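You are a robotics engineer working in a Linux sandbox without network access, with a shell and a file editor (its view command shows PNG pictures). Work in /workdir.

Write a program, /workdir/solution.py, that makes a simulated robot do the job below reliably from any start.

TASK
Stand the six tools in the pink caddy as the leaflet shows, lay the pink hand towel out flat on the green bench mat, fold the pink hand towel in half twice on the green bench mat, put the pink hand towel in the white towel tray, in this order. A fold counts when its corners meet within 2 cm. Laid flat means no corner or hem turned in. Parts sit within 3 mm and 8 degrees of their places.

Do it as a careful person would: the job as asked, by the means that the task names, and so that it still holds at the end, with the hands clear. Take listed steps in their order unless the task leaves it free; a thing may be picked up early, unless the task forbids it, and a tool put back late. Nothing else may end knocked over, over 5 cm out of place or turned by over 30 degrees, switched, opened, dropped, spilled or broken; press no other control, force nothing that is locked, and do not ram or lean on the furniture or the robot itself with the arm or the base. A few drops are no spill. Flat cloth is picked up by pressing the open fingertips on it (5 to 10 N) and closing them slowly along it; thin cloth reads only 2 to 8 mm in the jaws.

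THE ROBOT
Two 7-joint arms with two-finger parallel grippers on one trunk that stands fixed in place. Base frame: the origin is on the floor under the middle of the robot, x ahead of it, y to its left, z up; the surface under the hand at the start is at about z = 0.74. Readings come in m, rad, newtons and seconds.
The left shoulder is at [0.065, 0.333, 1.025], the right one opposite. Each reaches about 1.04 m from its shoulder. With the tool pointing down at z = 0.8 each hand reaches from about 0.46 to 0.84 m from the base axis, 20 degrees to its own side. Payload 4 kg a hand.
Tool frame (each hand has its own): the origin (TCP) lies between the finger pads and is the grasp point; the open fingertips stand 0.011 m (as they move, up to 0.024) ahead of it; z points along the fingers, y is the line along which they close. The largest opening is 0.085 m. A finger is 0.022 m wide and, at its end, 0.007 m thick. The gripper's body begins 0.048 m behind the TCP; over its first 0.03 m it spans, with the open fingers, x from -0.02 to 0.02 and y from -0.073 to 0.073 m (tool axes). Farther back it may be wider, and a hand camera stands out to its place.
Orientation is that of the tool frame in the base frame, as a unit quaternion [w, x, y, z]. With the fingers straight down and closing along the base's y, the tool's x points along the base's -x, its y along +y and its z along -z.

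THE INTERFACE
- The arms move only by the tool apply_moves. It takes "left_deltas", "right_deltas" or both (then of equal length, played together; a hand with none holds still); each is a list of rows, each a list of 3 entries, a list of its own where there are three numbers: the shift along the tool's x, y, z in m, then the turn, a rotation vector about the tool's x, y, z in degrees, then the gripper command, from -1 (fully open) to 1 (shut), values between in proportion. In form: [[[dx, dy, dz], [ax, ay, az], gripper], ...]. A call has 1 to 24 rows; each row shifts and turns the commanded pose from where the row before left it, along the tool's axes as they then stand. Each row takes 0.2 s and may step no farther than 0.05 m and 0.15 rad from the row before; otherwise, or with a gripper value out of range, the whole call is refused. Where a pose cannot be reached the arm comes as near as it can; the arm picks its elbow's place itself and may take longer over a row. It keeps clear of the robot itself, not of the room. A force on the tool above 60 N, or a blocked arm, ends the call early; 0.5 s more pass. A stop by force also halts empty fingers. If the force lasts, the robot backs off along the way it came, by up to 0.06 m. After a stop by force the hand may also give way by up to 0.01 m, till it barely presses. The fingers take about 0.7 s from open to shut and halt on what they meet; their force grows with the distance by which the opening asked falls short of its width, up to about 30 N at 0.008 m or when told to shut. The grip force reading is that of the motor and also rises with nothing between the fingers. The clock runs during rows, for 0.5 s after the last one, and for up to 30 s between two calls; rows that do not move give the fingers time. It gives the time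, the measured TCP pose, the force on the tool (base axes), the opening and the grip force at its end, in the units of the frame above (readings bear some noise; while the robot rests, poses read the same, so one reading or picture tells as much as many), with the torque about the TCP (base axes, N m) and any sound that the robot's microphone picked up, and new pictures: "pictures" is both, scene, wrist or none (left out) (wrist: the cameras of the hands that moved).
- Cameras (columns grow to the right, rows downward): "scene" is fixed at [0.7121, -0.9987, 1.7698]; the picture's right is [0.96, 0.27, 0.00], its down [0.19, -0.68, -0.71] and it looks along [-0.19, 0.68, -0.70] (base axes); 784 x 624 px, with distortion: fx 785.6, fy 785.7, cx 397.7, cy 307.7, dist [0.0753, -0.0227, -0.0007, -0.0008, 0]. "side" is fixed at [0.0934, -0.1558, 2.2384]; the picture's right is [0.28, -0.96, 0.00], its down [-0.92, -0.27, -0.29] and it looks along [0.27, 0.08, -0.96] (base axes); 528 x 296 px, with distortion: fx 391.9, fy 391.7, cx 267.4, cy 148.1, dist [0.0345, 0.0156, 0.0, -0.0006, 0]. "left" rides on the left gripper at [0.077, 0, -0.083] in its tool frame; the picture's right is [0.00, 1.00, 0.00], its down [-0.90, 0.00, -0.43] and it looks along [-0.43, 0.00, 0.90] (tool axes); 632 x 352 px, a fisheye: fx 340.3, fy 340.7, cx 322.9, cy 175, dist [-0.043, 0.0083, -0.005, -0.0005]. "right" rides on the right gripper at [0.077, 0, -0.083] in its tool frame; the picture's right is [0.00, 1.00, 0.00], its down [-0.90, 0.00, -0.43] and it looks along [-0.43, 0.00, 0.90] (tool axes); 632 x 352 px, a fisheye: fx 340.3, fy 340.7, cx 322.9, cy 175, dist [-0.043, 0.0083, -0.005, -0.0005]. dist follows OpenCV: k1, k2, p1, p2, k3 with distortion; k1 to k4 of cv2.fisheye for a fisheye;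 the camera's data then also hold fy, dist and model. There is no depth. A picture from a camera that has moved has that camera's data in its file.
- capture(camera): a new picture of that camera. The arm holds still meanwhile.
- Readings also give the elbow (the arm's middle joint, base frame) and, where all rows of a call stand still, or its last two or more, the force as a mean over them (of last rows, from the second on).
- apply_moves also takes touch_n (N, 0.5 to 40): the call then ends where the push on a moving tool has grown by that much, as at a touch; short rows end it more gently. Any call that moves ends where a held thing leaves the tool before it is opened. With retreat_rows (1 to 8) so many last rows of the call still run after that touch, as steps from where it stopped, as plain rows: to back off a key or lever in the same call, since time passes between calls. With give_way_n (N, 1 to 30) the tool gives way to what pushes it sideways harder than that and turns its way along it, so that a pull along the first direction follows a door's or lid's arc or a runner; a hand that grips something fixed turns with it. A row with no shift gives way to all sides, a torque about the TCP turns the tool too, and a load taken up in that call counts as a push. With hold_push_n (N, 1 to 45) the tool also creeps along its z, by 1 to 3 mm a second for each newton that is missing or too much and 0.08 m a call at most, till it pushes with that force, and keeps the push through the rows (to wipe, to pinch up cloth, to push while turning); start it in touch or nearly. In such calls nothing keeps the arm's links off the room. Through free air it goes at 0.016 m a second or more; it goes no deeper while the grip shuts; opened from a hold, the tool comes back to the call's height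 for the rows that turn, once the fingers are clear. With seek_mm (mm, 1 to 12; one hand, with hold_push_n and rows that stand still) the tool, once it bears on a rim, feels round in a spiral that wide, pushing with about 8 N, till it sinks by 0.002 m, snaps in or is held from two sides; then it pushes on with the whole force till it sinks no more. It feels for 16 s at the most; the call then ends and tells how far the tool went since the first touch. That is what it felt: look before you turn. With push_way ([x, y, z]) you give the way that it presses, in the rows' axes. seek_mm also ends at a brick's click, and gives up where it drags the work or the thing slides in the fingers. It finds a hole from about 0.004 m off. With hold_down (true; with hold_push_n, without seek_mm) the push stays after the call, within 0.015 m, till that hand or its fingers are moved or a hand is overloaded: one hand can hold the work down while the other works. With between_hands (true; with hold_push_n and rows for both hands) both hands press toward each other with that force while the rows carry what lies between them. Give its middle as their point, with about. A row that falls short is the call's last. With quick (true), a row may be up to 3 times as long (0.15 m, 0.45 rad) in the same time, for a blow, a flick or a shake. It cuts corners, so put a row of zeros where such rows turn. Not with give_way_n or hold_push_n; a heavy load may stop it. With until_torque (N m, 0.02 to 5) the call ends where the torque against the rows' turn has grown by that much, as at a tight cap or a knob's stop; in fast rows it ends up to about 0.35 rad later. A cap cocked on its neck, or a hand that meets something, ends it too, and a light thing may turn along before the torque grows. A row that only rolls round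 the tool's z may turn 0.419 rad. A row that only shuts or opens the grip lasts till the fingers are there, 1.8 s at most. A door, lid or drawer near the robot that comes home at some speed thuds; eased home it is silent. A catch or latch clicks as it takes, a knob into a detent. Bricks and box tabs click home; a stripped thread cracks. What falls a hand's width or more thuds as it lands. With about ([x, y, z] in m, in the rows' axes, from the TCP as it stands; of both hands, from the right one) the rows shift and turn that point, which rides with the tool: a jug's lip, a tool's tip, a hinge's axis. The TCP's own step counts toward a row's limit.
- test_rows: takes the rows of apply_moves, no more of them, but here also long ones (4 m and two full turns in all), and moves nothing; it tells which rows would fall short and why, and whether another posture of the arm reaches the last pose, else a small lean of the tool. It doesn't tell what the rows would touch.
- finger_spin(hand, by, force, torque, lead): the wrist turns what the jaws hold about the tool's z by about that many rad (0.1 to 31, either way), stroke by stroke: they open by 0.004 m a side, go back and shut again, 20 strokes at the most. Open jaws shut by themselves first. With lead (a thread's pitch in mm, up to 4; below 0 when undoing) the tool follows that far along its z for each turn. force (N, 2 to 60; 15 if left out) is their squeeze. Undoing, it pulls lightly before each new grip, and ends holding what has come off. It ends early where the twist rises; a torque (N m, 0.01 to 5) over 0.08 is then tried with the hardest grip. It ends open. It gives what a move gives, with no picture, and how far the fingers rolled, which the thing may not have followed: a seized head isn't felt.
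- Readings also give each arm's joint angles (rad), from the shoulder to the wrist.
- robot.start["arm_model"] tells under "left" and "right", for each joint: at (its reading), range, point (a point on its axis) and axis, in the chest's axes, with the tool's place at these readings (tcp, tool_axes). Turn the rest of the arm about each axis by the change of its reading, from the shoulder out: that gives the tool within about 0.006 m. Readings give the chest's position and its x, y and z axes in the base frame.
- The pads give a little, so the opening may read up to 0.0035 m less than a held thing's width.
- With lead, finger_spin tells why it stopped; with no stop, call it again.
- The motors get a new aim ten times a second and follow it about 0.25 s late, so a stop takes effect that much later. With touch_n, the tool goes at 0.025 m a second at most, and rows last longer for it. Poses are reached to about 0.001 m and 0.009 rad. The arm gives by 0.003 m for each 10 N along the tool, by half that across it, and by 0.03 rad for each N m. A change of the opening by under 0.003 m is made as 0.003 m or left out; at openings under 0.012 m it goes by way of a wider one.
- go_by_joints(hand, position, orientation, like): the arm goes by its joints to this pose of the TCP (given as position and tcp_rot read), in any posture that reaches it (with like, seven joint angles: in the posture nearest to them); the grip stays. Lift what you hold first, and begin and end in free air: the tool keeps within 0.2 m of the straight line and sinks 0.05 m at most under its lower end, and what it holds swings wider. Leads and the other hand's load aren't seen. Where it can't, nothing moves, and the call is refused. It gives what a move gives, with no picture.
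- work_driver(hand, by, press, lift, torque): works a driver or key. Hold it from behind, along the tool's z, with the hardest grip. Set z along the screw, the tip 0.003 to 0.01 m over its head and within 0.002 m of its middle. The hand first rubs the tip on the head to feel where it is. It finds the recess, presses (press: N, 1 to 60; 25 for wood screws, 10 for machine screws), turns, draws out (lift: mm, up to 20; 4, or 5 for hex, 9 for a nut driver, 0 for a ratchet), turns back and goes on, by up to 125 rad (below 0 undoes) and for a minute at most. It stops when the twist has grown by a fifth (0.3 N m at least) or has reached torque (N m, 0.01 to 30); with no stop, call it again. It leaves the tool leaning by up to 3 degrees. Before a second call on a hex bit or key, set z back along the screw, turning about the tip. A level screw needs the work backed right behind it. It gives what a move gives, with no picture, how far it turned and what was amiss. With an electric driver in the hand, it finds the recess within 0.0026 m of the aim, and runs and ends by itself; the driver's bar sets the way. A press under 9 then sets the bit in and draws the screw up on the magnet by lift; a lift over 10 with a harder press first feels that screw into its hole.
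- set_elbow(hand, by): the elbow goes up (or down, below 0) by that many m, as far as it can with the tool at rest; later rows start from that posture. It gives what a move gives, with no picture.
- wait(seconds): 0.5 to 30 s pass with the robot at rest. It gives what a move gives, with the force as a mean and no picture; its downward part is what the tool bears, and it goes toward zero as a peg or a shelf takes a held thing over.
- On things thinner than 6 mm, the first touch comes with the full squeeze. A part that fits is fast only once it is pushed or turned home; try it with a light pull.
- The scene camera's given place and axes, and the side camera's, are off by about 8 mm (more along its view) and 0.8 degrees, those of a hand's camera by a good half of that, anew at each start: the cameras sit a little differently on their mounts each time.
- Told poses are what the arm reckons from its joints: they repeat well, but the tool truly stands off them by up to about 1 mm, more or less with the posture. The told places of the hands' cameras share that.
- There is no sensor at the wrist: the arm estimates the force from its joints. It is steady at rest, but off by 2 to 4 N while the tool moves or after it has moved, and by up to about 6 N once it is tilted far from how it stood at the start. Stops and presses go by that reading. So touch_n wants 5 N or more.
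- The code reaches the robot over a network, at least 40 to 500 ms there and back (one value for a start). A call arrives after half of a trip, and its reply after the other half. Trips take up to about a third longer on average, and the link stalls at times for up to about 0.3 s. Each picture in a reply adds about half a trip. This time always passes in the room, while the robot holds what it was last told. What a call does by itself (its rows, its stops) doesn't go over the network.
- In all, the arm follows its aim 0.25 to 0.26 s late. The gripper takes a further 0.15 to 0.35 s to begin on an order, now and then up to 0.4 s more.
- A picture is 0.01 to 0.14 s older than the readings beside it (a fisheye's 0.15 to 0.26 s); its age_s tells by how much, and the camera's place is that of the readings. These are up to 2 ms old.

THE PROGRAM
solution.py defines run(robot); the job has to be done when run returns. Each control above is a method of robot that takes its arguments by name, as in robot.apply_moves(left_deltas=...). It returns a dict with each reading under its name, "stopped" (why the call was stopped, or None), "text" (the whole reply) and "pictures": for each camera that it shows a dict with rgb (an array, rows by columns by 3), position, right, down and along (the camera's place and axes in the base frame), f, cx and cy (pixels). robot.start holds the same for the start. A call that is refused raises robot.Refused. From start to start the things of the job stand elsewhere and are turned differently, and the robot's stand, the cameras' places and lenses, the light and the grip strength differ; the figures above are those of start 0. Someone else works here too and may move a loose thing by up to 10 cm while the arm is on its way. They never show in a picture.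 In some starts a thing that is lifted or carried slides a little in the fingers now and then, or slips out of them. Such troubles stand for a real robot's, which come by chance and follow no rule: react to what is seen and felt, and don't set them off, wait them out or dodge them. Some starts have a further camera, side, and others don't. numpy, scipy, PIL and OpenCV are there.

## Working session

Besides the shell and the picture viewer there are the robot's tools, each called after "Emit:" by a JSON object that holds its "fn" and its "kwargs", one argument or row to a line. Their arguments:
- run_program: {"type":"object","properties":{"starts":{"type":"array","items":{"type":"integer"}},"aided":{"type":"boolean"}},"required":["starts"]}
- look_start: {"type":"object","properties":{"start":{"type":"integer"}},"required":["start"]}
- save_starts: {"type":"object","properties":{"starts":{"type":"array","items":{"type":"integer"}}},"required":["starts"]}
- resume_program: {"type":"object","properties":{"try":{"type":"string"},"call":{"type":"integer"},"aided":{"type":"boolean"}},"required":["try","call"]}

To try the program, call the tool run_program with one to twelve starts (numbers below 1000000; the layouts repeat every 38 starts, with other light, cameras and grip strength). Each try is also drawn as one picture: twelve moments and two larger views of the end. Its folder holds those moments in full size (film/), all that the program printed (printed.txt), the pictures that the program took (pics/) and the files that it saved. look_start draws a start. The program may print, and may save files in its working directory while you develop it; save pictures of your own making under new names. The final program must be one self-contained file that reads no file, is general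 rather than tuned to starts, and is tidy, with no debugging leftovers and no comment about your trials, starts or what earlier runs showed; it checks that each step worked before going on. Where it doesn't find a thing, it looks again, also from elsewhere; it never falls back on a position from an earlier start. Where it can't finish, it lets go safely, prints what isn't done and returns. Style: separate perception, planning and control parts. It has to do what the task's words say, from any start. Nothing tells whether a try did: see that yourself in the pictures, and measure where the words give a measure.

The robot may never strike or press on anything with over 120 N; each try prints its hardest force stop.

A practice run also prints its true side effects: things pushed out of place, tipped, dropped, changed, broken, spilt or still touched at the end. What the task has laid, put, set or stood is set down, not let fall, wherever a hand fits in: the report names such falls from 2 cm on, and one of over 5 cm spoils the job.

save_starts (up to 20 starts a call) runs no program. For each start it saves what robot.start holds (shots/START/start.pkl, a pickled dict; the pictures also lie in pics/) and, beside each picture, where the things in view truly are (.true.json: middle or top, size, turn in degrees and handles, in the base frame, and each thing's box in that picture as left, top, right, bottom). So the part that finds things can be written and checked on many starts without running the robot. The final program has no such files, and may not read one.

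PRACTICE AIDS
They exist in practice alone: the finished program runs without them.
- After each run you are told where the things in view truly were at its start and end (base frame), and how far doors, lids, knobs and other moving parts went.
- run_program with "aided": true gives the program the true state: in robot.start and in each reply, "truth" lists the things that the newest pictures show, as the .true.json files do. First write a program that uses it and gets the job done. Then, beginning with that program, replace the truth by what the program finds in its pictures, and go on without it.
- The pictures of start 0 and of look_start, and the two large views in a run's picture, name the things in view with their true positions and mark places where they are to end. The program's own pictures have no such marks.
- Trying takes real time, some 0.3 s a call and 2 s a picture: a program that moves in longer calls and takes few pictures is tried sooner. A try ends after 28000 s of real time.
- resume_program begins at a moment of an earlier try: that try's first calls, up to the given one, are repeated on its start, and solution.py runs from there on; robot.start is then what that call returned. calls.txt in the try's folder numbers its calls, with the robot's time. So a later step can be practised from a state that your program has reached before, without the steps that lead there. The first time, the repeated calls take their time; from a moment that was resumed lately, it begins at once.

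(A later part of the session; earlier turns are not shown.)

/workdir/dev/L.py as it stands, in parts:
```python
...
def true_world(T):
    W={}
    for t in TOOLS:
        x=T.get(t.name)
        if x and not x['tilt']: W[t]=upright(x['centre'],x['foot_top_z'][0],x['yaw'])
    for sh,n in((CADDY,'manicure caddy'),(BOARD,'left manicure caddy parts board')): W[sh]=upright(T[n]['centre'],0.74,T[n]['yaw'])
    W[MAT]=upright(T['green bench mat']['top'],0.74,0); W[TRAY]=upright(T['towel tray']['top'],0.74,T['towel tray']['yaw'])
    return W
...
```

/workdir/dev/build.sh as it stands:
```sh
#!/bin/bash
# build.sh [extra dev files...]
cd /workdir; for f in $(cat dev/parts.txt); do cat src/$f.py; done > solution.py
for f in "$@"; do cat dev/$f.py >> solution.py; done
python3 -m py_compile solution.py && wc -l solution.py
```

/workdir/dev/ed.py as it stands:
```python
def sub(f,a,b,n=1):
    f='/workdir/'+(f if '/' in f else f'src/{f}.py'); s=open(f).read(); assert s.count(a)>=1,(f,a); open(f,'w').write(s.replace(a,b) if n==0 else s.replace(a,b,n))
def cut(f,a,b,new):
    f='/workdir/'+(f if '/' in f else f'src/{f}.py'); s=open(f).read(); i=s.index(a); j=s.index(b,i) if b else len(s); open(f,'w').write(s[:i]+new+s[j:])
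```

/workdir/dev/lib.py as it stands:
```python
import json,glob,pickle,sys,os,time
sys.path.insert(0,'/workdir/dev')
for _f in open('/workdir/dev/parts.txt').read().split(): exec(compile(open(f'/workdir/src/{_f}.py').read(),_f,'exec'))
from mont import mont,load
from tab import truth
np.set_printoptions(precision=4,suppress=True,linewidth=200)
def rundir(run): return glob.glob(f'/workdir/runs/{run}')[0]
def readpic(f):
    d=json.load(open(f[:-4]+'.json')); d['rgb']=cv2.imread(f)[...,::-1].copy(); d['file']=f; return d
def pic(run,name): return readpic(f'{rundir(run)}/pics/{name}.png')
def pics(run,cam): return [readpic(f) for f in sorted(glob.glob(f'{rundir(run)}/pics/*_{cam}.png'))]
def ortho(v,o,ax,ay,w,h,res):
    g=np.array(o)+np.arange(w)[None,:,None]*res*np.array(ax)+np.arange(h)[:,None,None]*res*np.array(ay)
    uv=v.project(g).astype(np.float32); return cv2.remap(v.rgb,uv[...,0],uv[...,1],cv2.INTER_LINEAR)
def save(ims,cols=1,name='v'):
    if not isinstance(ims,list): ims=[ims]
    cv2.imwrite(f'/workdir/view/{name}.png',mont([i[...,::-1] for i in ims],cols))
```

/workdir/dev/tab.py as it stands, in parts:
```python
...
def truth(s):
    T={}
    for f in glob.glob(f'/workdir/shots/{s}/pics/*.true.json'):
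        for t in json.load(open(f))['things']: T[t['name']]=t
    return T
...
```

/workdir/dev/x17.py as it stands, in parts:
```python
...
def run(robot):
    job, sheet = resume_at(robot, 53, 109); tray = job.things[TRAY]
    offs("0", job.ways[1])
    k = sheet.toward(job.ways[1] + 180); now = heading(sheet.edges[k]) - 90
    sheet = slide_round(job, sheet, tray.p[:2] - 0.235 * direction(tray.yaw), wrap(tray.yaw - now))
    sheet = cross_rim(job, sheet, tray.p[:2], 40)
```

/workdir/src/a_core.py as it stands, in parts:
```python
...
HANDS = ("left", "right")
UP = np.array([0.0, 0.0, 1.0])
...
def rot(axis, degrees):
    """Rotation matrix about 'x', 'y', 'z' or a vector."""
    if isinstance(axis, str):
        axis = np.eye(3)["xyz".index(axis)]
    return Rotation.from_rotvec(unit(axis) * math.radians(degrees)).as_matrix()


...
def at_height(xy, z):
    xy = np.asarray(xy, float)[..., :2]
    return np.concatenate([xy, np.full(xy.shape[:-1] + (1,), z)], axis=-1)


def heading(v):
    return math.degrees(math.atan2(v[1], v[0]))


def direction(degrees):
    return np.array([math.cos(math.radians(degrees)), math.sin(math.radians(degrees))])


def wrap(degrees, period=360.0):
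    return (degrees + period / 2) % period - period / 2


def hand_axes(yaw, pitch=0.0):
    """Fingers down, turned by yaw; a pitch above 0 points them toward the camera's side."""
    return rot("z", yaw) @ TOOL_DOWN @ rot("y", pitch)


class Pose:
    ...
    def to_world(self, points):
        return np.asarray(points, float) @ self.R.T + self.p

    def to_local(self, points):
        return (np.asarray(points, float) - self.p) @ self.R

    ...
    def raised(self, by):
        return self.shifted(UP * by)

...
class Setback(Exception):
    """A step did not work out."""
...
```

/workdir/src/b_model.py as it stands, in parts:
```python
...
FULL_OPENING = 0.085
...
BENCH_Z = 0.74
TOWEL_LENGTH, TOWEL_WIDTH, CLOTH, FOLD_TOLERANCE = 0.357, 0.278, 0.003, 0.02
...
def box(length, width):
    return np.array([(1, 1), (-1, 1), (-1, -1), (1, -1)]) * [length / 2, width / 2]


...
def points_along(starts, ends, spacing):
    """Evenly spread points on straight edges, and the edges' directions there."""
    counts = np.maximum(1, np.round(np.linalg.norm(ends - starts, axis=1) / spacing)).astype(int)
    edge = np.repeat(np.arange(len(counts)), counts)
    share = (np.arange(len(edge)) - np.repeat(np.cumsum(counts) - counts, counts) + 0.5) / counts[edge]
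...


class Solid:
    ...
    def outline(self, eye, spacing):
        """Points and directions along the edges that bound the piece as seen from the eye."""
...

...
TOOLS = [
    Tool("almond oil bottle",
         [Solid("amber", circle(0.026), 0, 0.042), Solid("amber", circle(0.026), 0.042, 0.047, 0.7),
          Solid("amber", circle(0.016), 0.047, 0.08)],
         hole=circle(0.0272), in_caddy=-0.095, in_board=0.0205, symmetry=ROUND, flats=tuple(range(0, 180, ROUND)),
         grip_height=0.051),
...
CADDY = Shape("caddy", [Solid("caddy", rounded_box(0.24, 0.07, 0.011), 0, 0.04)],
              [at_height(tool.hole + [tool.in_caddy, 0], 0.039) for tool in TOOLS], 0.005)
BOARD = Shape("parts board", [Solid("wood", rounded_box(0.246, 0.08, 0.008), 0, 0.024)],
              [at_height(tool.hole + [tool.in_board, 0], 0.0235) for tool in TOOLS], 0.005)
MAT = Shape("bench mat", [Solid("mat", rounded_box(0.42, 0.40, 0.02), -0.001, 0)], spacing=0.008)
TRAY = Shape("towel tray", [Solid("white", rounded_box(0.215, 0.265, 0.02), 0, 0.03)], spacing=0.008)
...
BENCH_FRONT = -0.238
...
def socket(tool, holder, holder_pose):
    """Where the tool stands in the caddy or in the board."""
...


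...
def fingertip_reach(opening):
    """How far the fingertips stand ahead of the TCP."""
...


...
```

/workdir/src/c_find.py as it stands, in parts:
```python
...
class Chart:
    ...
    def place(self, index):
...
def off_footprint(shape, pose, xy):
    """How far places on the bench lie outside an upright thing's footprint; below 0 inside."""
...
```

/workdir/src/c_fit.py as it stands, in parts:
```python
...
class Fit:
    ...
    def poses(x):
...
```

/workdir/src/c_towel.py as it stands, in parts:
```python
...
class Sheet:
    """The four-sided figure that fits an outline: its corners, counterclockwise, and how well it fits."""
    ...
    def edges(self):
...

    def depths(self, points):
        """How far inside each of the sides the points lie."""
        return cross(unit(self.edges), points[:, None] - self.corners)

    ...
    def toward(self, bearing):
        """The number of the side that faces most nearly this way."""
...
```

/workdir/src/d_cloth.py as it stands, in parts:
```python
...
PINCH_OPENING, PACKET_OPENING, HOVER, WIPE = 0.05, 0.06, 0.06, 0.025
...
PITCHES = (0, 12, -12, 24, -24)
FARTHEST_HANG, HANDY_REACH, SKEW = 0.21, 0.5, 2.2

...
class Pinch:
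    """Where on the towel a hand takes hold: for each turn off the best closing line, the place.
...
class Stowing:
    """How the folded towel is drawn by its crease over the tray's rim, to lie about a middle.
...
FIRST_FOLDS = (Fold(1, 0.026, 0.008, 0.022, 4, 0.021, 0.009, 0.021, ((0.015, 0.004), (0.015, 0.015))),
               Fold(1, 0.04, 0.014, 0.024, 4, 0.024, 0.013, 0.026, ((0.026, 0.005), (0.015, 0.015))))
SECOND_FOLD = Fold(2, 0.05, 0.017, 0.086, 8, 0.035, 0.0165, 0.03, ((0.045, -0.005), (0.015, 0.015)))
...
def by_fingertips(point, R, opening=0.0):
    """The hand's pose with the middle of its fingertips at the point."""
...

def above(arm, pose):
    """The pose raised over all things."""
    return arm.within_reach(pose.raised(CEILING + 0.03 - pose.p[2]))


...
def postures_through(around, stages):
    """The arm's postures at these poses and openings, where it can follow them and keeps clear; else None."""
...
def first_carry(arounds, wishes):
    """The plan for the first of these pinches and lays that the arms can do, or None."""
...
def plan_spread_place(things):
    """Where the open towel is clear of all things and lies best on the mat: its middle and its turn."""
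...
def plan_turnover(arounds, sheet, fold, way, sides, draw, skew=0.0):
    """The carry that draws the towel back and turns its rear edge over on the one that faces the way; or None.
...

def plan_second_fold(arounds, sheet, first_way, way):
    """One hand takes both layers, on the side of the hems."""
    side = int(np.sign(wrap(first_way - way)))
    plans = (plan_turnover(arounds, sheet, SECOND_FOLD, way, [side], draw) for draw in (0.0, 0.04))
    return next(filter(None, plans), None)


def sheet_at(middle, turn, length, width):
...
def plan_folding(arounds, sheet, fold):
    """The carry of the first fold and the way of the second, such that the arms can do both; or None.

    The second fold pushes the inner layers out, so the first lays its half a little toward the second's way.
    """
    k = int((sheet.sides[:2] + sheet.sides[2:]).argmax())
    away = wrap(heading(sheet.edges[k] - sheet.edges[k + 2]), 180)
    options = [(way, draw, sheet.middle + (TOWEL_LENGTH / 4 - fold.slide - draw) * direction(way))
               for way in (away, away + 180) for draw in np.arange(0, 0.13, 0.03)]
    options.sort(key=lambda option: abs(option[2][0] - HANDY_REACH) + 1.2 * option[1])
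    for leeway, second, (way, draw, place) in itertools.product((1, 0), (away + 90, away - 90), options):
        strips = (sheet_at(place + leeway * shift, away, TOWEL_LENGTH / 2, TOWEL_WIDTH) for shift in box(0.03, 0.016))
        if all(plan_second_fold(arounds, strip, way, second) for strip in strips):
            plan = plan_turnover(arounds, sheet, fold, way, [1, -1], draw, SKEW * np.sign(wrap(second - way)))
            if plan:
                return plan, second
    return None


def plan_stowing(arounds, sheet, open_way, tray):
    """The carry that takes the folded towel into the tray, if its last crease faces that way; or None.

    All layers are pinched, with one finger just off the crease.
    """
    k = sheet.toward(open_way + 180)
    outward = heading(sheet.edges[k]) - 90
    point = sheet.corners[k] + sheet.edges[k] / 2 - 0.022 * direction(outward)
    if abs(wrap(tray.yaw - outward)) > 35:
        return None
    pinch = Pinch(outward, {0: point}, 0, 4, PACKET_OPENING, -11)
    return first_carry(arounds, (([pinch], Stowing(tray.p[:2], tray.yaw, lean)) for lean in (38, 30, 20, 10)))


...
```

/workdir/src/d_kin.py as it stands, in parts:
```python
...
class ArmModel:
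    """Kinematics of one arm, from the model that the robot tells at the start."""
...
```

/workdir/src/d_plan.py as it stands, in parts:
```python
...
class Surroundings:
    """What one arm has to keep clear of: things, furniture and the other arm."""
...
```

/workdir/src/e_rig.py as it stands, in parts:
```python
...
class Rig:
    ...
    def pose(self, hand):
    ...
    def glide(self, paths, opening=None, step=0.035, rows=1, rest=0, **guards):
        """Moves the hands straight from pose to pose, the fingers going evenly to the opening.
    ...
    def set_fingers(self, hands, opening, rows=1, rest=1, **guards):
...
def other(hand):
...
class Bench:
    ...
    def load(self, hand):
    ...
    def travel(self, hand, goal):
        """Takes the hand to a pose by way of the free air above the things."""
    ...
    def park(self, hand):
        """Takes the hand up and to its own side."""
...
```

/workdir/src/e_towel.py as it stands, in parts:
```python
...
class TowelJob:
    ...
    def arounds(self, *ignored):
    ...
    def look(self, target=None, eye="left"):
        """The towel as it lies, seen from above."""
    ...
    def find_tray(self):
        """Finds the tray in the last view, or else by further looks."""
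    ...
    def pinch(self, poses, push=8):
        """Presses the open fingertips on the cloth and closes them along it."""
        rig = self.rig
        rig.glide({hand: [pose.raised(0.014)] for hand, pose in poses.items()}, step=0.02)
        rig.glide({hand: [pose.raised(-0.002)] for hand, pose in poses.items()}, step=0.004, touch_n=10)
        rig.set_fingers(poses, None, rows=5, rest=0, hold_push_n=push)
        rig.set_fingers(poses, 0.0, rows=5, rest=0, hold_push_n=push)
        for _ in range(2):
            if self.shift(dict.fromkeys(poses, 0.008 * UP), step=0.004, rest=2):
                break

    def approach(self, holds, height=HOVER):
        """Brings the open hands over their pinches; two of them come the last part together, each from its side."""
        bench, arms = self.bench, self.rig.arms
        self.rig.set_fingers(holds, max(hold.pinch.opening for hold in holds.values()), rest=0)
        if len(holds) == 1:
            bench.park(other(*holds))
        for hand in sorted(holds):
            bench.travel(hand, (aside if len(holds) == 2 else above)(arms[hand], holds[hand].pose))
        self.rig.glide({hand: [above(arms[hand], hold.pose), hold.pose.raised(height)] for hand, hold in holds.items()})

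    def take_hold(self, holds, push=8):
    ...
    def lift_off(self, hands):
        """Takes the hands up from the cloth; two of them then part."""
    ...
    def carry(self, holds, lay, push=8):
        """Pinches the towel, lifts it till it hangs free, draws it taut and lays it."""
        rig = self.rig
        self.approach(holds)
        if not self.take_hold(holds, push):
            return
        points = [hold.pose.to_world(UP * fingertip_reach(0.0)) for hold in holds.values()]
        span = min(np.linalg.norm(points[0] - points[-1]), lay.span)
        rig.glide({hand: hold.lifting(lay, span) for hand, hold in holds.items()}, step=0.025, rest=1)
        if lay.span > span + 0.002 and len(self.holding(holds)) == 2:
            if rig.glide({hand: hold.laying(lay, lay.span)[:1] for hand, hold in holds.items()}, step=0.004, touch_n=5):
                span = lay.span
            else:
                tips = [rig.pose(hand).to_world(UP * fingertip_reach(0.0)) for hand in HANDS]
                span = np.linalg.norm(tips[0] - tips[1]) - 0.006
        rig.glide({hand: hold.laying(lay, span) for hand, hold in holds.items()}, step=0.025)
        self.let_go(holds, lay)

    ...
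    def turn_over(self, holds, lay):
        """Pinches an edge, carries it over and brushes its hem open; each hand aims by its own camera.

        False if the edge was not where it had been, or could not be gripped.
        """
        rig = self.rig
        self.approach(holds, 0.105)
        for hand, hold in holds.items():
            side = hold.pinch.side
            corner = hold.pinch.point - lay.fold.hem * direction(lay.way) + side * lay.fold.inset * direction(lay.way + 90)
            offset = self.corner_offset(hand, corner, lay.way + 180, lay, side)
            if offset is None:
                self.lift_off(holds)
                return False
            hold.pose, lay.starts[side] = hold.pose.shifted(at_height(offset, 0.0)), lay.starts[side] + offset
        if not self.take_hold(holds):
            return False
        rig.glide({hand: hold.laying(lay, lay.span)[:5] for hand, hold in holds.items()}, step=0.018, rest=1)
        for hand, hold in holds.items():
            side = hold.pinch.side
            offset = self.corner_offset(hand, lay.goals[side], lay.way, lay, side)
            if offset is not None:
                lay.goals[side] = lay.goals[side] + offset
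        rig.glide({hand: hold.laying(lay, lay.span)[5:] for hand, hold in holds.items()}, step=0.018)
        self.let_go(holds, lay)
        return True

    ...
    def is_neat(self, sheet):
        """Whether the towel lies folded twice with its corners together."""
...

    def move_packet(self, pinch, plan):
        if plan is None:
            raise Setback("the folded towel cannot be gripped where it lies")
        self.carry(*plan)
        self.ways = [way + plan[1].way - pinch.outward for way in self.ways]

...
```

```bash
cd /workdir; sed -n 120,215p src/e_tools.py; cat dev/t12.py dev/all.sh; cat dev/st.py; cat dev/x15.py; ls runs | tail -20
```

```text
        self.things[tool] = rig.pose(hand) @ bench.held[hand].pop(tool)
        rig.set_fingers([hand], self.opening, rows=3)
        bench.rise(hand)

    def foot_height(self, tool):
        """How high the held tool's foot is above the floor of the sockets."""
        return (self.rig.pose(self.hand) @ self.bench.held[self.hand][tool]).p[2] - BENCH_Z - CADDY_FLOOR

    def feel_in(self, tool, hand_pose, turn):
        """Lowers the tool into its socket, feeling round where it meets the rim. True once it is down."""
        rig, hand = self.rig, self.hand
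        rig.glide({hand: [hand_pose(turn, SOCKET_DEPTH + 0.005), hand_pose(turn, -0.002)]}, step=0.004, touch_n=8)
        for twist in (12, -12, 24, -24) if tool.creased else ():
            if self.foot_height(tool) > SOCKET_DEPTH - 0.005:
                rig.glide({hand: [rig.pose(hand).raised(0.005), hand_pose(turn + twist, SOCKET_DEPTH + 0.004)]})
                rig.glide({hand: [hand_pose(turn + twist, -0.002)]}, step=0.004, touch_n=8)
        if self.foot_height(tool) > SOCKET_DEPTH - 0.005:
            if tool.creased:
                rig.glide({hand: [rig.pose(hand).raised(0.005), hand_pose(turn, SOCKET_DEPTH + 0.002)]})
            rig.set_fingers([hand], None, rows=4, rest=0, hold_push_n=10, seek_mm=4,
                            push_way=(rig.pose(hand).R.T @ -UP).tolist())
        if 0.003 < self.foot_height(tool) < SOCKET_DEPTH - 0.003:
            rig.glide({hand: [rig.pose(hand).raised(-self.foot_height(tool) - 0.002)]}, step=0.004, touch_n=12)
        return self.foot_height(tool) < 0.012

    def seat(self, tool, turn):
        """Stands the held tool in its socket."""
        bench, rig, hand = self.bench, self.rig, self.hand

        def hand_pose(turn, height):
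            return seat_in_caddy(tool, self.things[CADDY], turn).raised(height) @ bench.held[hand][tool].inverse()

        for attempt in range(3):
            bench.travel(hand, bench.around(hand).ascent(hand_pose(turn, SOCKET_DEPTH), bench.load(hand))[-1])
            if not self.still_there(CADDY, self.look_at_load(tool, attempt > 0)):
                self.find_holders()
                continue
            bench.travel(hand, hand_pose(turn, SOCKET_DEPTH + 0.012))
            if self.still_there(CADDY, self.look_at_load(tool, attempt > 0)):
                if self.feel_in(tool, hand_pose, turn):
                    return self.release(tool)
                rig.glide({hand: [rig.pose(hand).raised(SOCKET_DEPTH + 0.012 - self.foot_height(tool))]}, step=0.01)
        raise Setback(f"the {tool.name} does not go into its socket")

    def set_down(self, tool, rest):
        """Sets the held tool down on the bench."""
        bench, rig, hand = self.bench, self.rig, self.hand
        goal = rest @ bench.held[hand][tool].inverse()
        bench.travel(hand, goal.raised(0.035))
        rig.glide({hand: [goal.raised(-0.003)]}, step=0.003, touch_n=6)
        self.release(tool)

    def is_seated(self, tool):
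        return np.linalg.norm(self.things[tool].p - socket(tool, CADDY, self.things[CADDY]).p) < 0.004

    def confirm_seated(self, tool):
        """Looks whether the tool stands on the floor of its socket."""
        self.rig.set_fingers([self.hand], FULL_OPENING, rest=2)
        self.things[tool] = socket(tool, CADDY, self.things[CADDY])
        if not self.still_there(tool, self.rig.look(self.hand)) or not self.is_seated(tool):
            raise Setback(f"the {tool.name} does not stand in its socket")

    def move_on(self, tool, tried):
        """Takes the tool to its socket, or to a place from which it can go there."""
        around = self.bench.around(self.hand, tool)
        plan = plan_seating(around, tool, self.things[tool], tried) or plan_seating(around, tool, self.things[tool])
        if plan is None:
            relay = plan_relay(around, tool, self.things[tool])
            if relay is None:
                raise Setback(f"the {tool.name} cannot be gripped where it is")
            self.pick(tool, relay[0])
            self.set_down(tool, relay[1])
        else:
            tried.append(plan)
            self.pick(tool, plan[0])
            self.seat(tool, plan[1])
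            self.confirm_seated(tool)

    def stand(self, tool):
        tried, trouble = [], None
        for _ in range(7):
            try:
                if trouble:
                    self.start_afresh()
                    trouble = None
                if not self.is_seated(tool):
                    self.move_on(tool, tried)
                if self.is_seated(tool):
                    return self.seated.append(tool)
            except Setback as setback:
                trouble = setback
        raise trouble or Setback(f"the {tool.name} did not get to its socket")

    def put_back(self):
        """Sets what is still in the hand down where it came from."""
        held = self.bench.held[self.hand]
exec(open('/workdir/dev/L.py').read())
def poly(c):
    c=at_height(c,0); return points_along(c,np.roll(c,-1,0),0.002)[0][:,:2]
def desc(p): return 'NONE' if p is None else ' '.join(f"{h[0]}{wrap(H.pose.yaw+180):.0f}c{H.cost:.1f}" for h,H in p[0].items())+f" w{p[1].way:.0f}"
def draw(p): return float((np.mean([x.pinch.point for x in p[0].values()],0)-np.mean(list(p[1].starts.values()),0))@direction(p[1].way)) if p else 0
for s in (map(int,sys.argv[1:]) if sys.argv[1:] else range(28)):
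    T=truth(s); W=true_world(T); D=load(s); A={h:ArmModel(D,h) for h in HANDS}; t0=time.time()
    for t in TOOLS: W[t]=socket(t,CADDY,W[CADDY])
    ar={h:Surroundings(A[h],W) for h in HANDS}; pl=plan_spread_place(W)
    at={h:Surroundings(A[h],{k:v for k,v in W.items() if k is not TRAY}) for h in HANDS}
    R=rot('z',pl[1])[:2,:2]; sq=Sheet(poly(pl[0]+box(.357,.278)@R.T)); out=[]
    r=plan_folding(ar,sq,FIRST_FOLDS[0]); t1=time.time()
    if r:
        p,second=r; f=p[1]; mid=sq.middle+(.078-draw(p))*direction(f.way)
        h=sheet_at(mid,f.way,.178,.288); p2=plan_second_fold(ar,h,f.way,second); dr=draw(p2)
        out=[desc(p)+' d%.2f x%.2f'%(draw(p),mid[0]),desc(p2)+' d%.2f'%dr,desc(p3:=plan_stowing(at,pinch_at_crease(sheet_at(mid+(.05-dr)*direction(second),second,.14,.178),second+180,W[TRAY]),W[TRAY]))+(" tilt%.0f"%np.degrees(np.arccos(min(1,-[*p3[0].values()][0].top[2,2]))) if p3 else "")]
    print(s,W[MAT].p[:2].round(2),' | '.join(out),f"{t1-t0:.0f}s",flush=True)
#!/bin/bash
cd /workdir; (timeout 570 python3 $1 $(seq 0 2 27) > /tmp/a.txt 2>&1 &  timeout 570 python3 $1 $(seq 1 2 27) > /tmp/b.txt 2>&1; wait); sort -n /tmp/a.txt /tmp/b.txt | cut -c1-${2:-260}
import sys,re,glob,ast,numpy as np
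V='-v' in sys.argv
def fmt(v): return '%+d,%+d'%tuple(np.round(v))
for f in sorted(sum([glob.glob(f'/workdir/runs/{p}/log.txt') for p in sys.argv[1:]],[]),key=lambda f:int(f.split('start')[-1].split('/')[0].split('_')[0])):
    out=[]; kind=''; order=None; g=''; pend=False
    for l in open(f):
        if 'CARRY' in l:
            way=float(l.split(' way ')[1].split()[0]); kind=l.split()[-1]; out.append('|%s w%d'%(kind,round(way)))
            u=np.array([np.cos(np.radians(way)),np.sin(np.radians(way))]); M=np.array([u,[-u[1],u[0]]])
        m=re.findall(r' w=([0-9.]+)',l)
        if pend and m: out.append('g'+'/'.join('%.0f'%(float(x)*1e3) for x in m)); pend=False
        if 'hold_push' in l and m and float(m[0])<0.03: pend=True
        if 'left the' in l: out.append('SLIP')
        if 'tool passed' in l: out.append('FORCE')
        if 'SETBACK' in l: out.append('['+l.split('SETBACK')[1].strip()[:50]+']')
        if 'VERDICT' in l: out.append('<'+l.split('VERDICT')[1].strip()[:60]+'>')
        if 'TOWEL' in l:
            c=np.array(ast.literal_eval(re.search(r'\[\[.*?\]\]',l).group()),float); o=l.split(' open ')[1].split()[0]; tag=l.split('TOWEL')[1].split()[0]
            if tag=='hang':
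                if kind=='F1': rear=np.argsort(c[:,:2]@u)[:2]; rear=sorted(rear,key=lambda i:-c[i,:2]@M[1]); tops=rear
                if kind=='F2' : i=int(np.argmin([c[t,:2]@u for t in tops])); order=[3-tops[1-i],tops[1-i],tops[i],3-tops[i]]
            if tag!='look' and not V: continue
            if tag!='look': o=tag[:2]
            if kind=='F1' and tag!='hang': out.append(f"{o} L{fmt(M@(c[tops[0]]-c[3-tops[0]])[:2])} R{fmt(M@(c[tops[1]]-c[3-tops[1]])[:2])}")
            elif kind in('F2','L4') and order and not(kind=='F2' and tag=='hang'):
                h=max(np.linalg.norm(a[:2]-b[:2]) for a in c for b in c)
                out.append(f"{o} "+' '.join(fmt(M@(c[i]-c[order[0]])[:2]) for i in order[1:])+f" ={h:.0f} ^{float(l.split()[-1])*1000-740:.0f}")
            elif tag=='look': out.append(o)
    print(f.split('/')[-2][9:],' '.join(out).replace('|L1 ','|'))
def run(robot):
    job, sheet = resume_at(robot, 53, 109)
    job.stow(sheet)
053_start38
053_start4
053_start44
053_start51
053_start54
053_start57
053_start58
053_start61
053_start62
053_start64
053_start65
054_start62
055_start62
056_start62
057_start62
058_start62
059_start62
060_start62
061_start62
062_start62
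```

```bash
cd /workdir; cat dev/L.py dev/ed.py; cat > /tmp/q.py <<'EOF'
exec(open('/workdir/dev/L.py').read())
for s in range(28):
    T=truth(s); W=true_world(T); m=W[MAT]; t=W[TRAY]
    for tt in TOOLS: W[tt]=socket(tt,CADDY,W[CADDY])
    way=wrap(t.yaw+180*((t.p-m.p)[:2]@direction(t.yaw)<0)); L=t.p[:2]-0.215*direction(way)
    sh=sheet_at(L,way,.144,.178)
    room={k.name[:5]:round(float(off_footprint(k,W[k],sh.outline).min()),3) for k in (CADDY,BOARD,TRAY)}
    print(s,m.p[:2].round(2),(t.p-m.p)[:2].round(3),round(way),'launch',(L-m.p[:2]).round(3),'front',round(sh.outline[:,0].min()-m.p[0]+.238,3),room,'caddy',(W[CADDY].p-m.p)[:2].round(2), 'place',(plan_spread_place(W)[0]-m.p[:2]).round(3))
EOF
dev/build.sh; python3 /tmp/q.py
```

```text
exec(open('/workdir/dev/lib.py').read())
cal=pickle.load(open('/workdir/dev/cal005.pkl','rb'))
TN={t.name:t for t in TOOLS}
def true_world(T):
    W={}
    for t in TOOLS:
        x=T.get(t.name)
        if x and not x['tilt']: W[t]=upright(x['centre'],x['foot_top_z'][0],x['yaw'])
    for sh,n in((CADDY,'manicure caddy'),(BOARD,'left manicure caddy parts board')): W[sh]=upright(T[n]['centre'],0.74,T[n]['yaw'])
    W[MAT]=upright(T['green bench mat']['top'],0.74,0); W[TRAY]=upright(T['towel tray']['top'],0.74,T['towel tray']['yaw'])
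    return W
def overlay(s,sc=2,im=None,col=(0,255,255)):
    if im is None: im=cv2.resize(s.view.rgb,None,fx=sc,fy=sc,interpolation=cv2.INTER_CUBIC)
    for pts,al,c,mid,h in expected_edges(s):
        for u in s.view.project(s.pose.to_world(pts),s.camera): cv2.circle(im,(int((u[0]+.5)*sc),int((u[1]+.5)*sc)),1 if sc>2 else 0,col,-1)
    return im
def draw(v,W,sc=2):
    im=None
    for sh,P in W.items(): im=overlay(Sighting(v,sh,P,without(W,sh)),sc,im)
    return im

def err(P,Q,per=360):
    if P is None: return 'None'
    return f"({(P.p[0]-Q.p[0])*1e3:.1f},{(P.p[1]-Q.p[1])*1e3:.1f},{(P.p[2]-Q.p[2])*1e3:.0f},{wrap(P.yaw-Q.yaw,per):.1f})"

def mkview(src):
    p,me,g,w,H=src; v=View(p,me,g)
    if H is not None: v.blank_out(gripper(w).solids[:6],Pose(*H),3)
    return v
def helds(pat):
    for f in sorted(glob.glob(f'/workdir/runs/{pat}_held.pkl')):
        d=pickle.load(open(f,'rb')); d['f']=f.split('/')[-2][:12]+'/'+f.split('/')[-1][:4]; d['tool']=TN[d['tool']]; d['held']=Pose(*d['held']); d['hand']=Pose(*d['hand']); yield d
def mount(run):
    l=[x for x in open(rundir(run)+'/log.txt') if ' calibrate' in x][0]; return np.array([float(t) for t in l.split('[')[1].split(']')[0].split()][:6])*1e-3
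def views(run,cam='left'):
    P=pics(run,cam); g=View(P[0]).grey; me=mount(run) if cam=='left' else None
    for p in P[1:]:
        v=View(p,me,g); v.file=p['file']; yield v
def crop(im,uv,half,sc):
    im=cv2.copyMakeBorder(im,half*sc,half*sc,half*sc,half*sc,0); x,y=int(uv[0]*sc),int(uv[1]*sc); return im[y:y+2*half*sc,x:x+2*half*sc]
def sub(f,a,b,n=1):
    f='/workdir/'+(f if '/' in f else f'src/{f}.py'); s=open(f).read(); assert s.count(a)>=1,(f,a); open(f,'w').write(s.replace(a,b) if n==0 else s.replace(a,b,n))
def cut(f,a,b,new):
    f='/workdir/'+(f if '/' in f else f'src/{f}.py'); s=open(f).read(); i=s.index(a); j=s.index(b,i) if b else len(s); open(f,'w').write(s[:i]+new+s[j:])
2474 solution.py
0 [ 0.49 -0.07] [ 0.039 -0.25 ] -100 launch [ 0.076 -0.038] front 0.214 {'caddy': 0.245, 'parts': 0.184, 'towel': 0.035} caddy [0.05 0.41] place [-0.02   0.045]
1 [ 0.64 -0.12] [-0.014 -0.255] -110 launch [ 0.06  -0.053] front 0.19 {'caddy': 0.189, 'parts': 0.183, 'towel': 0.035} caddy [0.07 0.33] place [-0.015  0.045]
2 [ 0.64 -0.02] [-0.007 -0.363] -94 launch [ 0.008 -0.149] front 0.152 {'caddy': 0.33, 'parts': 0.278, 'towel': 0.035} caddy [-0.    0.38] place [-0.02  0.  ]
3 [ 0.64 -0.12] [ 0.018 -0.306] -115 launch [ 0.109 -0.111] front 0.236 {'caddy': 0.239, 'parts': 0.261, 'towel': 0.035} caddy [0.07 0.3 ] place [-0.02   0.015]
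4 [0.54 0.03] [-0.046 -0.243] -98 launch [-0.016 -0.03 ] front 0.124 {'caddy': 0.321, 'parts': 0.142, 'towel': 0.035} caddy [0.07 0.39] place [-0.015  0.035]
5 [ 0.69 -0.07] [-0.038 -0.29 ] -91 launch [-0.034 -0.075] front 0.114 {'caddy': 0.248, 'parts': 0.17, 'towel': 0.035} caddy [0.04 0.37] place [-0.02  -0.005]
6 [ 0.64 -0.12] [-0.012 -0.32 ] -91 launch [-0.008 -0.105] front 0.14 {'caddy': 0.265, 'parts': 0.245, 'towel': 0.035} caddy [0.03 0.35] place [-0.02  0.  ]
7 [0.64 0.08] [ 0.021 -0.335] -98 launch [ 0.051 -0.122] front 0.191 {'caddy': 0.288, 'parts': 0.256, 'towel': 0.035} caddy [0.04 0.37] place [-0.02  0.  ]
8 [ 0.54 -0.02] [-0.006 -0.327] -68 launch [-0.087 -0.128] front 0.042 {'caddy': 0.209, 'parts': 0.244, 'towel': 0.035} caddy [0.04 0.3 ] place [-0.02  0.  ]
9 [0.64 0.08] [-0.072 -0.324] -91 launch [-0.068 -0.109] front 0.08 {'caddy': 0.237, 'parts': 0.278, 'towel': 0.035} caddy [0.07 0.29] place [-0.02  0.  ]
10 [ 0.54 -0.02] [-0.066 -0.355] -80 launch [-0.103 -0.143] front 0.035 {'caddy': 0.351, 'parts': 0.262, 'towel': 0.035} caddy [0.02 0.42] place [-0.02  0.  ]
11 [ 0.59 -0.07] [-0.029 -0.321] -113 launch [ 0.055 -0.123] front 0.183 {'caddy': 0.189, 'parts': 0.242, 'towel': 0.035} caddy [0.07 0.28] place [-0.015 -0.005]
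12 [0.54 0.18] [-0.029 -0.3  ] -83 launch [-0.055 -0.087] front 0.086 {'caddy': 0.202, 'parts': 0.228, 'towel': 0.035} caddy [0.05 0.3 ] place [-0.02  0.  ]
13 [ 0.59 -0.07] [-0.015 -0.26 ] -62 launch [-0.116 -0.07 ] front 0.01 {'caddy': 0.217, 'parts': 0.153, 'towel': 0.035} caddy [0.07 0.26] place [-0.015  0.025]
14 [ 0.54 -0.02] [ 0.005 -0.282] -78 launch [-0.04  -0.072] front 0.096 {'caddy': 0.209, 'parts': 0.228, 'towel': 0.035} caddy [0.04 0.34] place [-0.02  0.02]
15 [ 0.69 -0.07] [-0.013 -0.247] -67 launch [-0.097 -0.049] front 0.031 {'caddy': 0.254, 'parts': 0.215, 'towel': 0.035} caddy [0.02 0.42] place [-0.015  0.05 ]
16 [0.59 0.03] [ 0.029 -0.354] -78 launch [-0.016 -0.144] front 0.12 {'caddy': 0.209, 'parts': 0.287, 'towel': 0.035} caddy [0.02 0.28] place [-0.02 -0.02]
17 [ 0.64 -0.02] [-0.049 -0.311] -103 launch [-0.001 -0.102] front 0.135 {'caddy': 0.238, 'parts': 0.214, 'towel': 0.035} caddy [0.07 0.31] place [-0.02  0.  ]
18 [ 0.64 -0.07] [-0.005 -0.286] -62 launch [-0.106 -0.096] front 0.02 {'caddy': 0.241, 'parts': 0.201, 'towel': 0.035} caddy [0.09 0.32] place [-0.015  0.035]
19 [ 0.59 -0.07] [ 0.039 -0.345] -117 launch [ 0.137 -0.153] front 0.263 {'caddy': 0.246, 'parts': 0.317, 'towel': 0.035} caddy [0.02 0.31] place [-0.02  0.  ]
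20 [ 0.44 -0.12] [-0.023 -0.296] -62 launch [-0.124 -0.106] front 0.002 {'caddy': 0.249, 'parts': 0.208, 'towel': 0.035} caddy [0.06 0.34] place [-0.02  0.03]
21 [0.59 0.03] [-0.04  -0.329] -115 launch [ 0.051 -0.134] front 0.178 {'caddy': 0.204, 'parts': 0.256, 'towel': 0.035} caddy [0.04 0.3 ] place [-0.02  0.  ]
22 [ 0.64 -0.07] [-0.043 -0.325] -115 launch [ 0.048 -0.13 ] front 0.175 {'caddy': 0.181, 'parts': 0.252, 'towel': 0.035} caddy [0.04 0.27] place [-0.015 -0.015]
23 [0.49 0.13] [-0.009 -0.353] -76 launch [-0.061 -0.144] front 0.073 {'caddy': 0.381, 'parts': 0.277, 'towel': 0.035} caddy [0.04 0.44] place [-0.02  0.  ]
24 [ 0.54 -0.12] [-0.031 -0.217] -84 launch [-0.053 -0.003] front 0.089 {'caddy': 0.265, 'parts': 0.153, 'towel': 0.035} caddy [0.03 0.46] place [-0.015  0.055]
25 [ 0.54 -0.02] [ 0.026 -0.332] -112 launch [ 0.107 -0.133] front 0.235 {'caddy': 0.231, 'parts': 0.285, 'towel': 0.035} caddy [0.05 0.3 ] place [-0.02  0.  ]
26 [ 0.49 -0.07] [-0.014 -0.264] -118 launch [ 0.087 -0.074] front 0.213 {'caddy': 0.166, 'parts': 0.213, 'towel': 0.035} caddy [0.06 0.23] place [-0.015  0.03 ]
27 [0.49 0.03] [-0.008 -0.236] -104 launch [ 0.044 -0.027] front 0.178 {'caddy': 0.337, 'parts': 0.158, 'towel': 0.035} caddy [0.06 0.44] place [-0.015  0.05 ]
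```

```bash
cd /workdir; cp -r src src_bak_062; cat > /tmp/e.py <<'EOF'
exec(open('/workdir/dev/ed.py').read())
cut('d_cloth','def plan_stowing(',None,'''def way_into(tray, start):
    """The heading across the tray's long side that leads into it from a place."""
    return wrap(tray.yaw + 180 * ((tray.p[:2] - start) @ direction(tray.yaw) < 0))


def plan_stowing(arounds, sheet, open_way, tray):
    """The carry that takes the folded towel into the tray, if it lies before it with its last crease ahead; or None.

    All layers are pinched, with one finger just off the crease.
    """
    k, way = sheet.toward(open_way + 180), way_into(tray, sheet.middle)
    outward, off = heading(sheet.edges[k]) - 90, np.abs(tray.to_local(at_height(sheet.middle, 0.0)))
    if abs(wrap(way - outward)) > 16 or off[0] > 0.28 or off[1] > 0.055:
        return None
    point = sheet.corners[k] + sheet.edges[k] / 2 - 0.022 * direction(outward)
    pinch = Pinch(outward, {0: point}, 0, 4, PACKET_OPENING, -11)
    way += np.clip(wrap(outward - way), -6, 6)
    return first_carry(arounds, (([pinch], Stowing(tray.p[:2], way, lean)) for lean in (38, 30, 20, 10)))


def plan_sliding(arounds, sheet, hem_way, stops):
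    """The hand and its poses that, pressing on the folded towel, slide it by stops (middle and turn); or None."""
    things, mat = arounds["left"].things, arounds["left"].mat
    for middle, turn in stops[1:]:
        outline = sheet.moved(middle, turn).outline
        if (min(off_footprint(*thing, outline).min() for thing in things.items()) < 0.008
                or outline[:, 0].min() < mat.p[0] + BENCH_FRONT - 0.02):
            return None
    for pitch, hand, flip in itertools.product(PITCHES[:3], HANDS[::-1], (90, -90)):
        around, height = arounds[hand], BENCH_Z + 4 * CLOTH + 0.011 * abs(math.sin(math.radians(pitch)))
        path = [by_fingertips(at_height(middle, height), hand_axes(hem_way + flip + turn, pitch), FULL_OPENING)
                for middle, turn in stops]
        if postures_through(around, [(pose, FULL_OPENING) for pose in [above(around.arm, path[0])] + path]):
            return hand, path
    return None


def plan_lining_up(arounds, sheet, hem_way, open_way, tray, free_place):
    """The slide that brings the folded towel before the tray, with its last crease ahead; or None."""
    outward = heading(sheet.edges[sheet.toward(open_way + 180)]) - 90
    for slant, distance in itertools.product((0, 10, -10), (0.215, 0.25)):
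        way = way_into(tray, free_place) + slant
        goal, turn = tray.p[:2] - distance * direction(way), wrap(way - outward)
        if plan_stowing(arounds, sheet.moved(goal, turn), open_way + turn, tray) is None:
            continue
        turns = [turn] + [turn - 360 * np.sign(turn)] * (abs(turn) > 135)
        for pivot, turn in itertools.product(((sheet.middle + goal) / 2, free_place), turns):
            stops = [(sheet.middle, 0.0)] + [(pivot, share * turn) for share in np.linspace(0, 1, 7)] + [(goal, turn)]
            plan = plan_sliding(arounds, sheet, hem_way, stops)
            if plan:
                return plan
    return None
''')
sub('d_cloth','''def plan_second_fold(arounds, sheet, first_way, way):
    """One hand takes both layers, on the side of the hems."""
    side = int(np.sign(wrap(first_way - way)))
    plans = (plan_turnover(arounds, sheet, SECOND_FOLD, way, [side], draw) for draw in (0.0, 0.04))''','''def plan_second_fold(arounds, sheet, first_way, way):
    """One hand takes both layers, on the side of the hems, and aims them a little toward that side."""
    side = int(np.sign(wrap(first_way - way)))
    plans = (plan_turnover(arounds, sheet, SECOND_FOLD, way, [side], draw, side * SECOND_SKEW) for draw in (0.0, 0.04))''')
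sub('d_cloth','FARTHEST_HANG, HANDY_REACH, SKEW = 0.21, 0.5, 2.2','FARTHEST_HANG, HANDY_REACH, FIRST_SKEW, SECOND_SKEW = 0.21, 0.5, 2.2, 3.0')
sub('d_cloth','draw, SKEW * np.sign','draw, FIRST_SKEW * np.sign')
sub('c_towel','''    def depths(self, points):''','''    def moved(self, middle, turn):
        return Sheet(middle + (self.outline - self.middle) @ rot("z", turn)[:2, :2].T)

    def depths(self, points):''')
cut('e_towel','    def move_packet(','    def run(','''    def slide(self, hand, path):
        """Presses the open fingertips on the folded towel and moves it along the path."""
        rig = self.rig
        self.approach({hand: path[0]}, FULL_OPENING)
        rig.glide({hand: [path[0].raised(0.022)]}, step=0.02)
        rig.glide({hand: [path[0].raised(-0.004)]}, step=0.004, touch_n=8)
        for goal in (path[1], *path[3::2], path[-1]):
            rig.glide({hand: [goal.raised(rig.aims[hand].p[2] - goal.p[2])]}, step=0.012, hold_push_n=6)
        turn = rig.pose(hand).yaw - path[0].yaw
        self.ways = [way + turn for way in self.ways]
        self.lift_off([hand])

    def stow(self, sheet):
        """Slides the folded towel before the tray and draws it in. Gives it as it then lies."""
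        for attempt in range(5):
            self.find_tray()
            tray = self.things[TRAY]
            plan = plan_stowing(self.arounds(), sheet, self.ways[1], tray) if attempt else None
            if plan:
                self.carry(*plan)
                sheet = self.look(tray.p[:2], "right" if tray.p[1] < -0.15 else "left")
                self.is_neat(sheet)
                return sheet
            slide = plan_lining_up(self.arounds(), sheet, *self.ways, tray, self.place[0])
            if slide is None:
                raise Setback("the folded towel cannot be brought to the tray")
            self.slide(*slide)
            sheet = self.look((slide[1][-1].p[:2] + tray.p[:2]) / 2)

''')
sub('e_towel','''    def approach(self, holds, height=HOVER):
        """Brings the open hands over their pinches; two of them come the last part together, each from its side."""
        bench, arms = self.bench, self.rig.arms
        self.rig.set_fingers(holds, max(hold.pinch.opening for hold in holds.values()), rest=0)
        if len(holds) == 1:
            bench.park(other(*holds))
        for hand in sorted(holds):
            bench.travel(hand, (aside if len(holds) == 2 else above)(arms[hand], holds[hand].pose))
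        self.rig.glide({hand: [above(arms[hand], hold.pose), hold.pose.raised(height)] for hand, hold in holds.items()})
''','''    def approach(self, poses, opening, height=HOVER):
        """Brings the open hands over these poses; two of them come the last part together, each from its side."""
        bench, arms = self.bench, self.rig.arms
        self.rig.set_fingers(poses, opening, rest=0)
        if len(poses) == 1:
            bench.park(other(*poses))
        for hand in sorted(poses):
            bench.travel(hand, (aside if len(poses) == 2 else above)(arms[hand], poses[hand]))
        self.rig.glide({hand: [above(arms[hand], pose), pose.raised(height)] for hand, pose in poses.items()})
''')
sub('e_towel','        self.approach(holds)\n','        self.approach(poses_of(holds), opening_of(holds))\n')
sub('e_towel','        self.approach(holds, 0.105)\n','        self.approach(poses_of(holds), opening_of(holds), 0.105)\n')
sub('e_towel','''        rig = self.rig
        opening = max(hold.pinch.opening for hold in holds.values())
        empty = list(holds)
''','''        rig, opening, empty = self.rig, opening_of(holds), list(holds)
''')
sub('d_cloth','''def above(arm, pose):''','''def poses_of(holds):
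    return {hand: hold.pose for hand, hold in holds.items()}


def opening_of(holds):
    return max(hold.pinch.opening for hold in holds.values())


def above(arm, pose):''')
EOF
python3 /tmp/e.py; dev/build.sh; cat > dev/t12.py <<'EOF'
exec(open('/workdir/dev/L.py').read())
def poly(c):
    c=at_height(c,0); return points_along(c,np.roll(c,-1,0),0.002)[0][:,:2]
def desc(p): return 'NONE' if p is None else ' '.join(f"{h[0]}{wrap(H.pose.yaw+180):.0f}c{H.cost:.1f}" for h,H in p[0].items())+f" w{p[1].way:.0f}"
def draw(p): return float((np.mean([x.pinch.point for x in p[0].values()],0)-np.mean(list(p[1].starts.values()),0))@direction(p[1].way)) if p else 0
for s in (map(int,sys.argv[1:]) if sys.argv[1:] else range(28)):
    T=truth(s); W=true_world(T); D=load(s); A={h:ArmModel(D,h) for h in HANDS}; t0=time.time()
    for t in TOOLS: W[t]=socket(t,CADDY,W[CADDY])
    ar={h:Surroundings(A[h],W) for h in HANDS}; pl=plan_spread_place(W)
    R=rot('z',pl[1])[:2,:2]; sq=Sheet(poly(pl[0]+box(.357,.278)@R.T)); out=[]
    r=plan_folding(ar,sq,FIRST_FOLDS[0]); t1=time.time()
    if r:
        p,second=r; f=p[1]; mid=sq.middle+(.078-draw(p))*direction(f.way)
        h=sheet_at(mid,f.way,.178,.288); p2=plan_second_fold(ar,h,f.way,second); dr=draw(p2)
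        out=[desc(p)+' d%.2f x%.2f'%(draw(p),mid[0]),desc(p2)+' d%.2f'%dr]
        pk=sheet_at(mid+(.05-dr)*direction(second),second,.144,.178); t2=time.time()
        sl=plan_lining_up(ar,pk,f.way,second,W[TRAY],pl[0]); t3=time.time()
        if sl:
            hand,path=sl; turn=wrap(path[-1].yaw-path[0].yaw); tip=lambda P:P.to_world(UP*fingertip_reach(FULL_OPENING))[:2]
            p3=plan_stowing(ar,pk.moved(tip(path[-1]),turn),second+turn,W[TRAY])
            out+=[f"{hand[0]} turn {turn:.0f} len {sum(np.linalg.norm(a.p-b.p) for a,b in zip(path,path[1:])):.2f} pitch {np.degrees(np.arccos(-path[0].R[2,2])):.0f} {t3-t2:.0f}s",desc(p3)+f" lean {p3[1].lean} slant {wrap(p3[1].way-W[TRAY].yaw,180):.0f}"]
        else: out+=['NO SLIDE']
    print(s,W[MAT].p[:2].round(2),' | '.join(out),f"{t1-t0:.0f}s",flush=True)
EOF
dev/all.sh dev/t12.py
```

```text
2521 solution.py
    sl=plan_lining_up(ar,pk,f.way,second,W[TRAY],pl[0]); t3=time.time()
    sl=plan_lining_up(ar,pk,f.way,second,W[TRAY],pl[0]); t3=time.time()
  File "/workdir/dev/t12.py", line 17, in <module>
  File "/workdir/dev/t12.py", line 17, in <module>
  File "d_cloth", line 482, in plan_lining_up
  File "d_cloth", line 482, in plan_lining_up
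Traceback (most recent call last):
Traceback (most recent call last):
TypeError: can't multiply sequence by non-int of type 'numpy.bool'
TypeError: can't multiply sequence by non-int of type 'numpy.bool'
```

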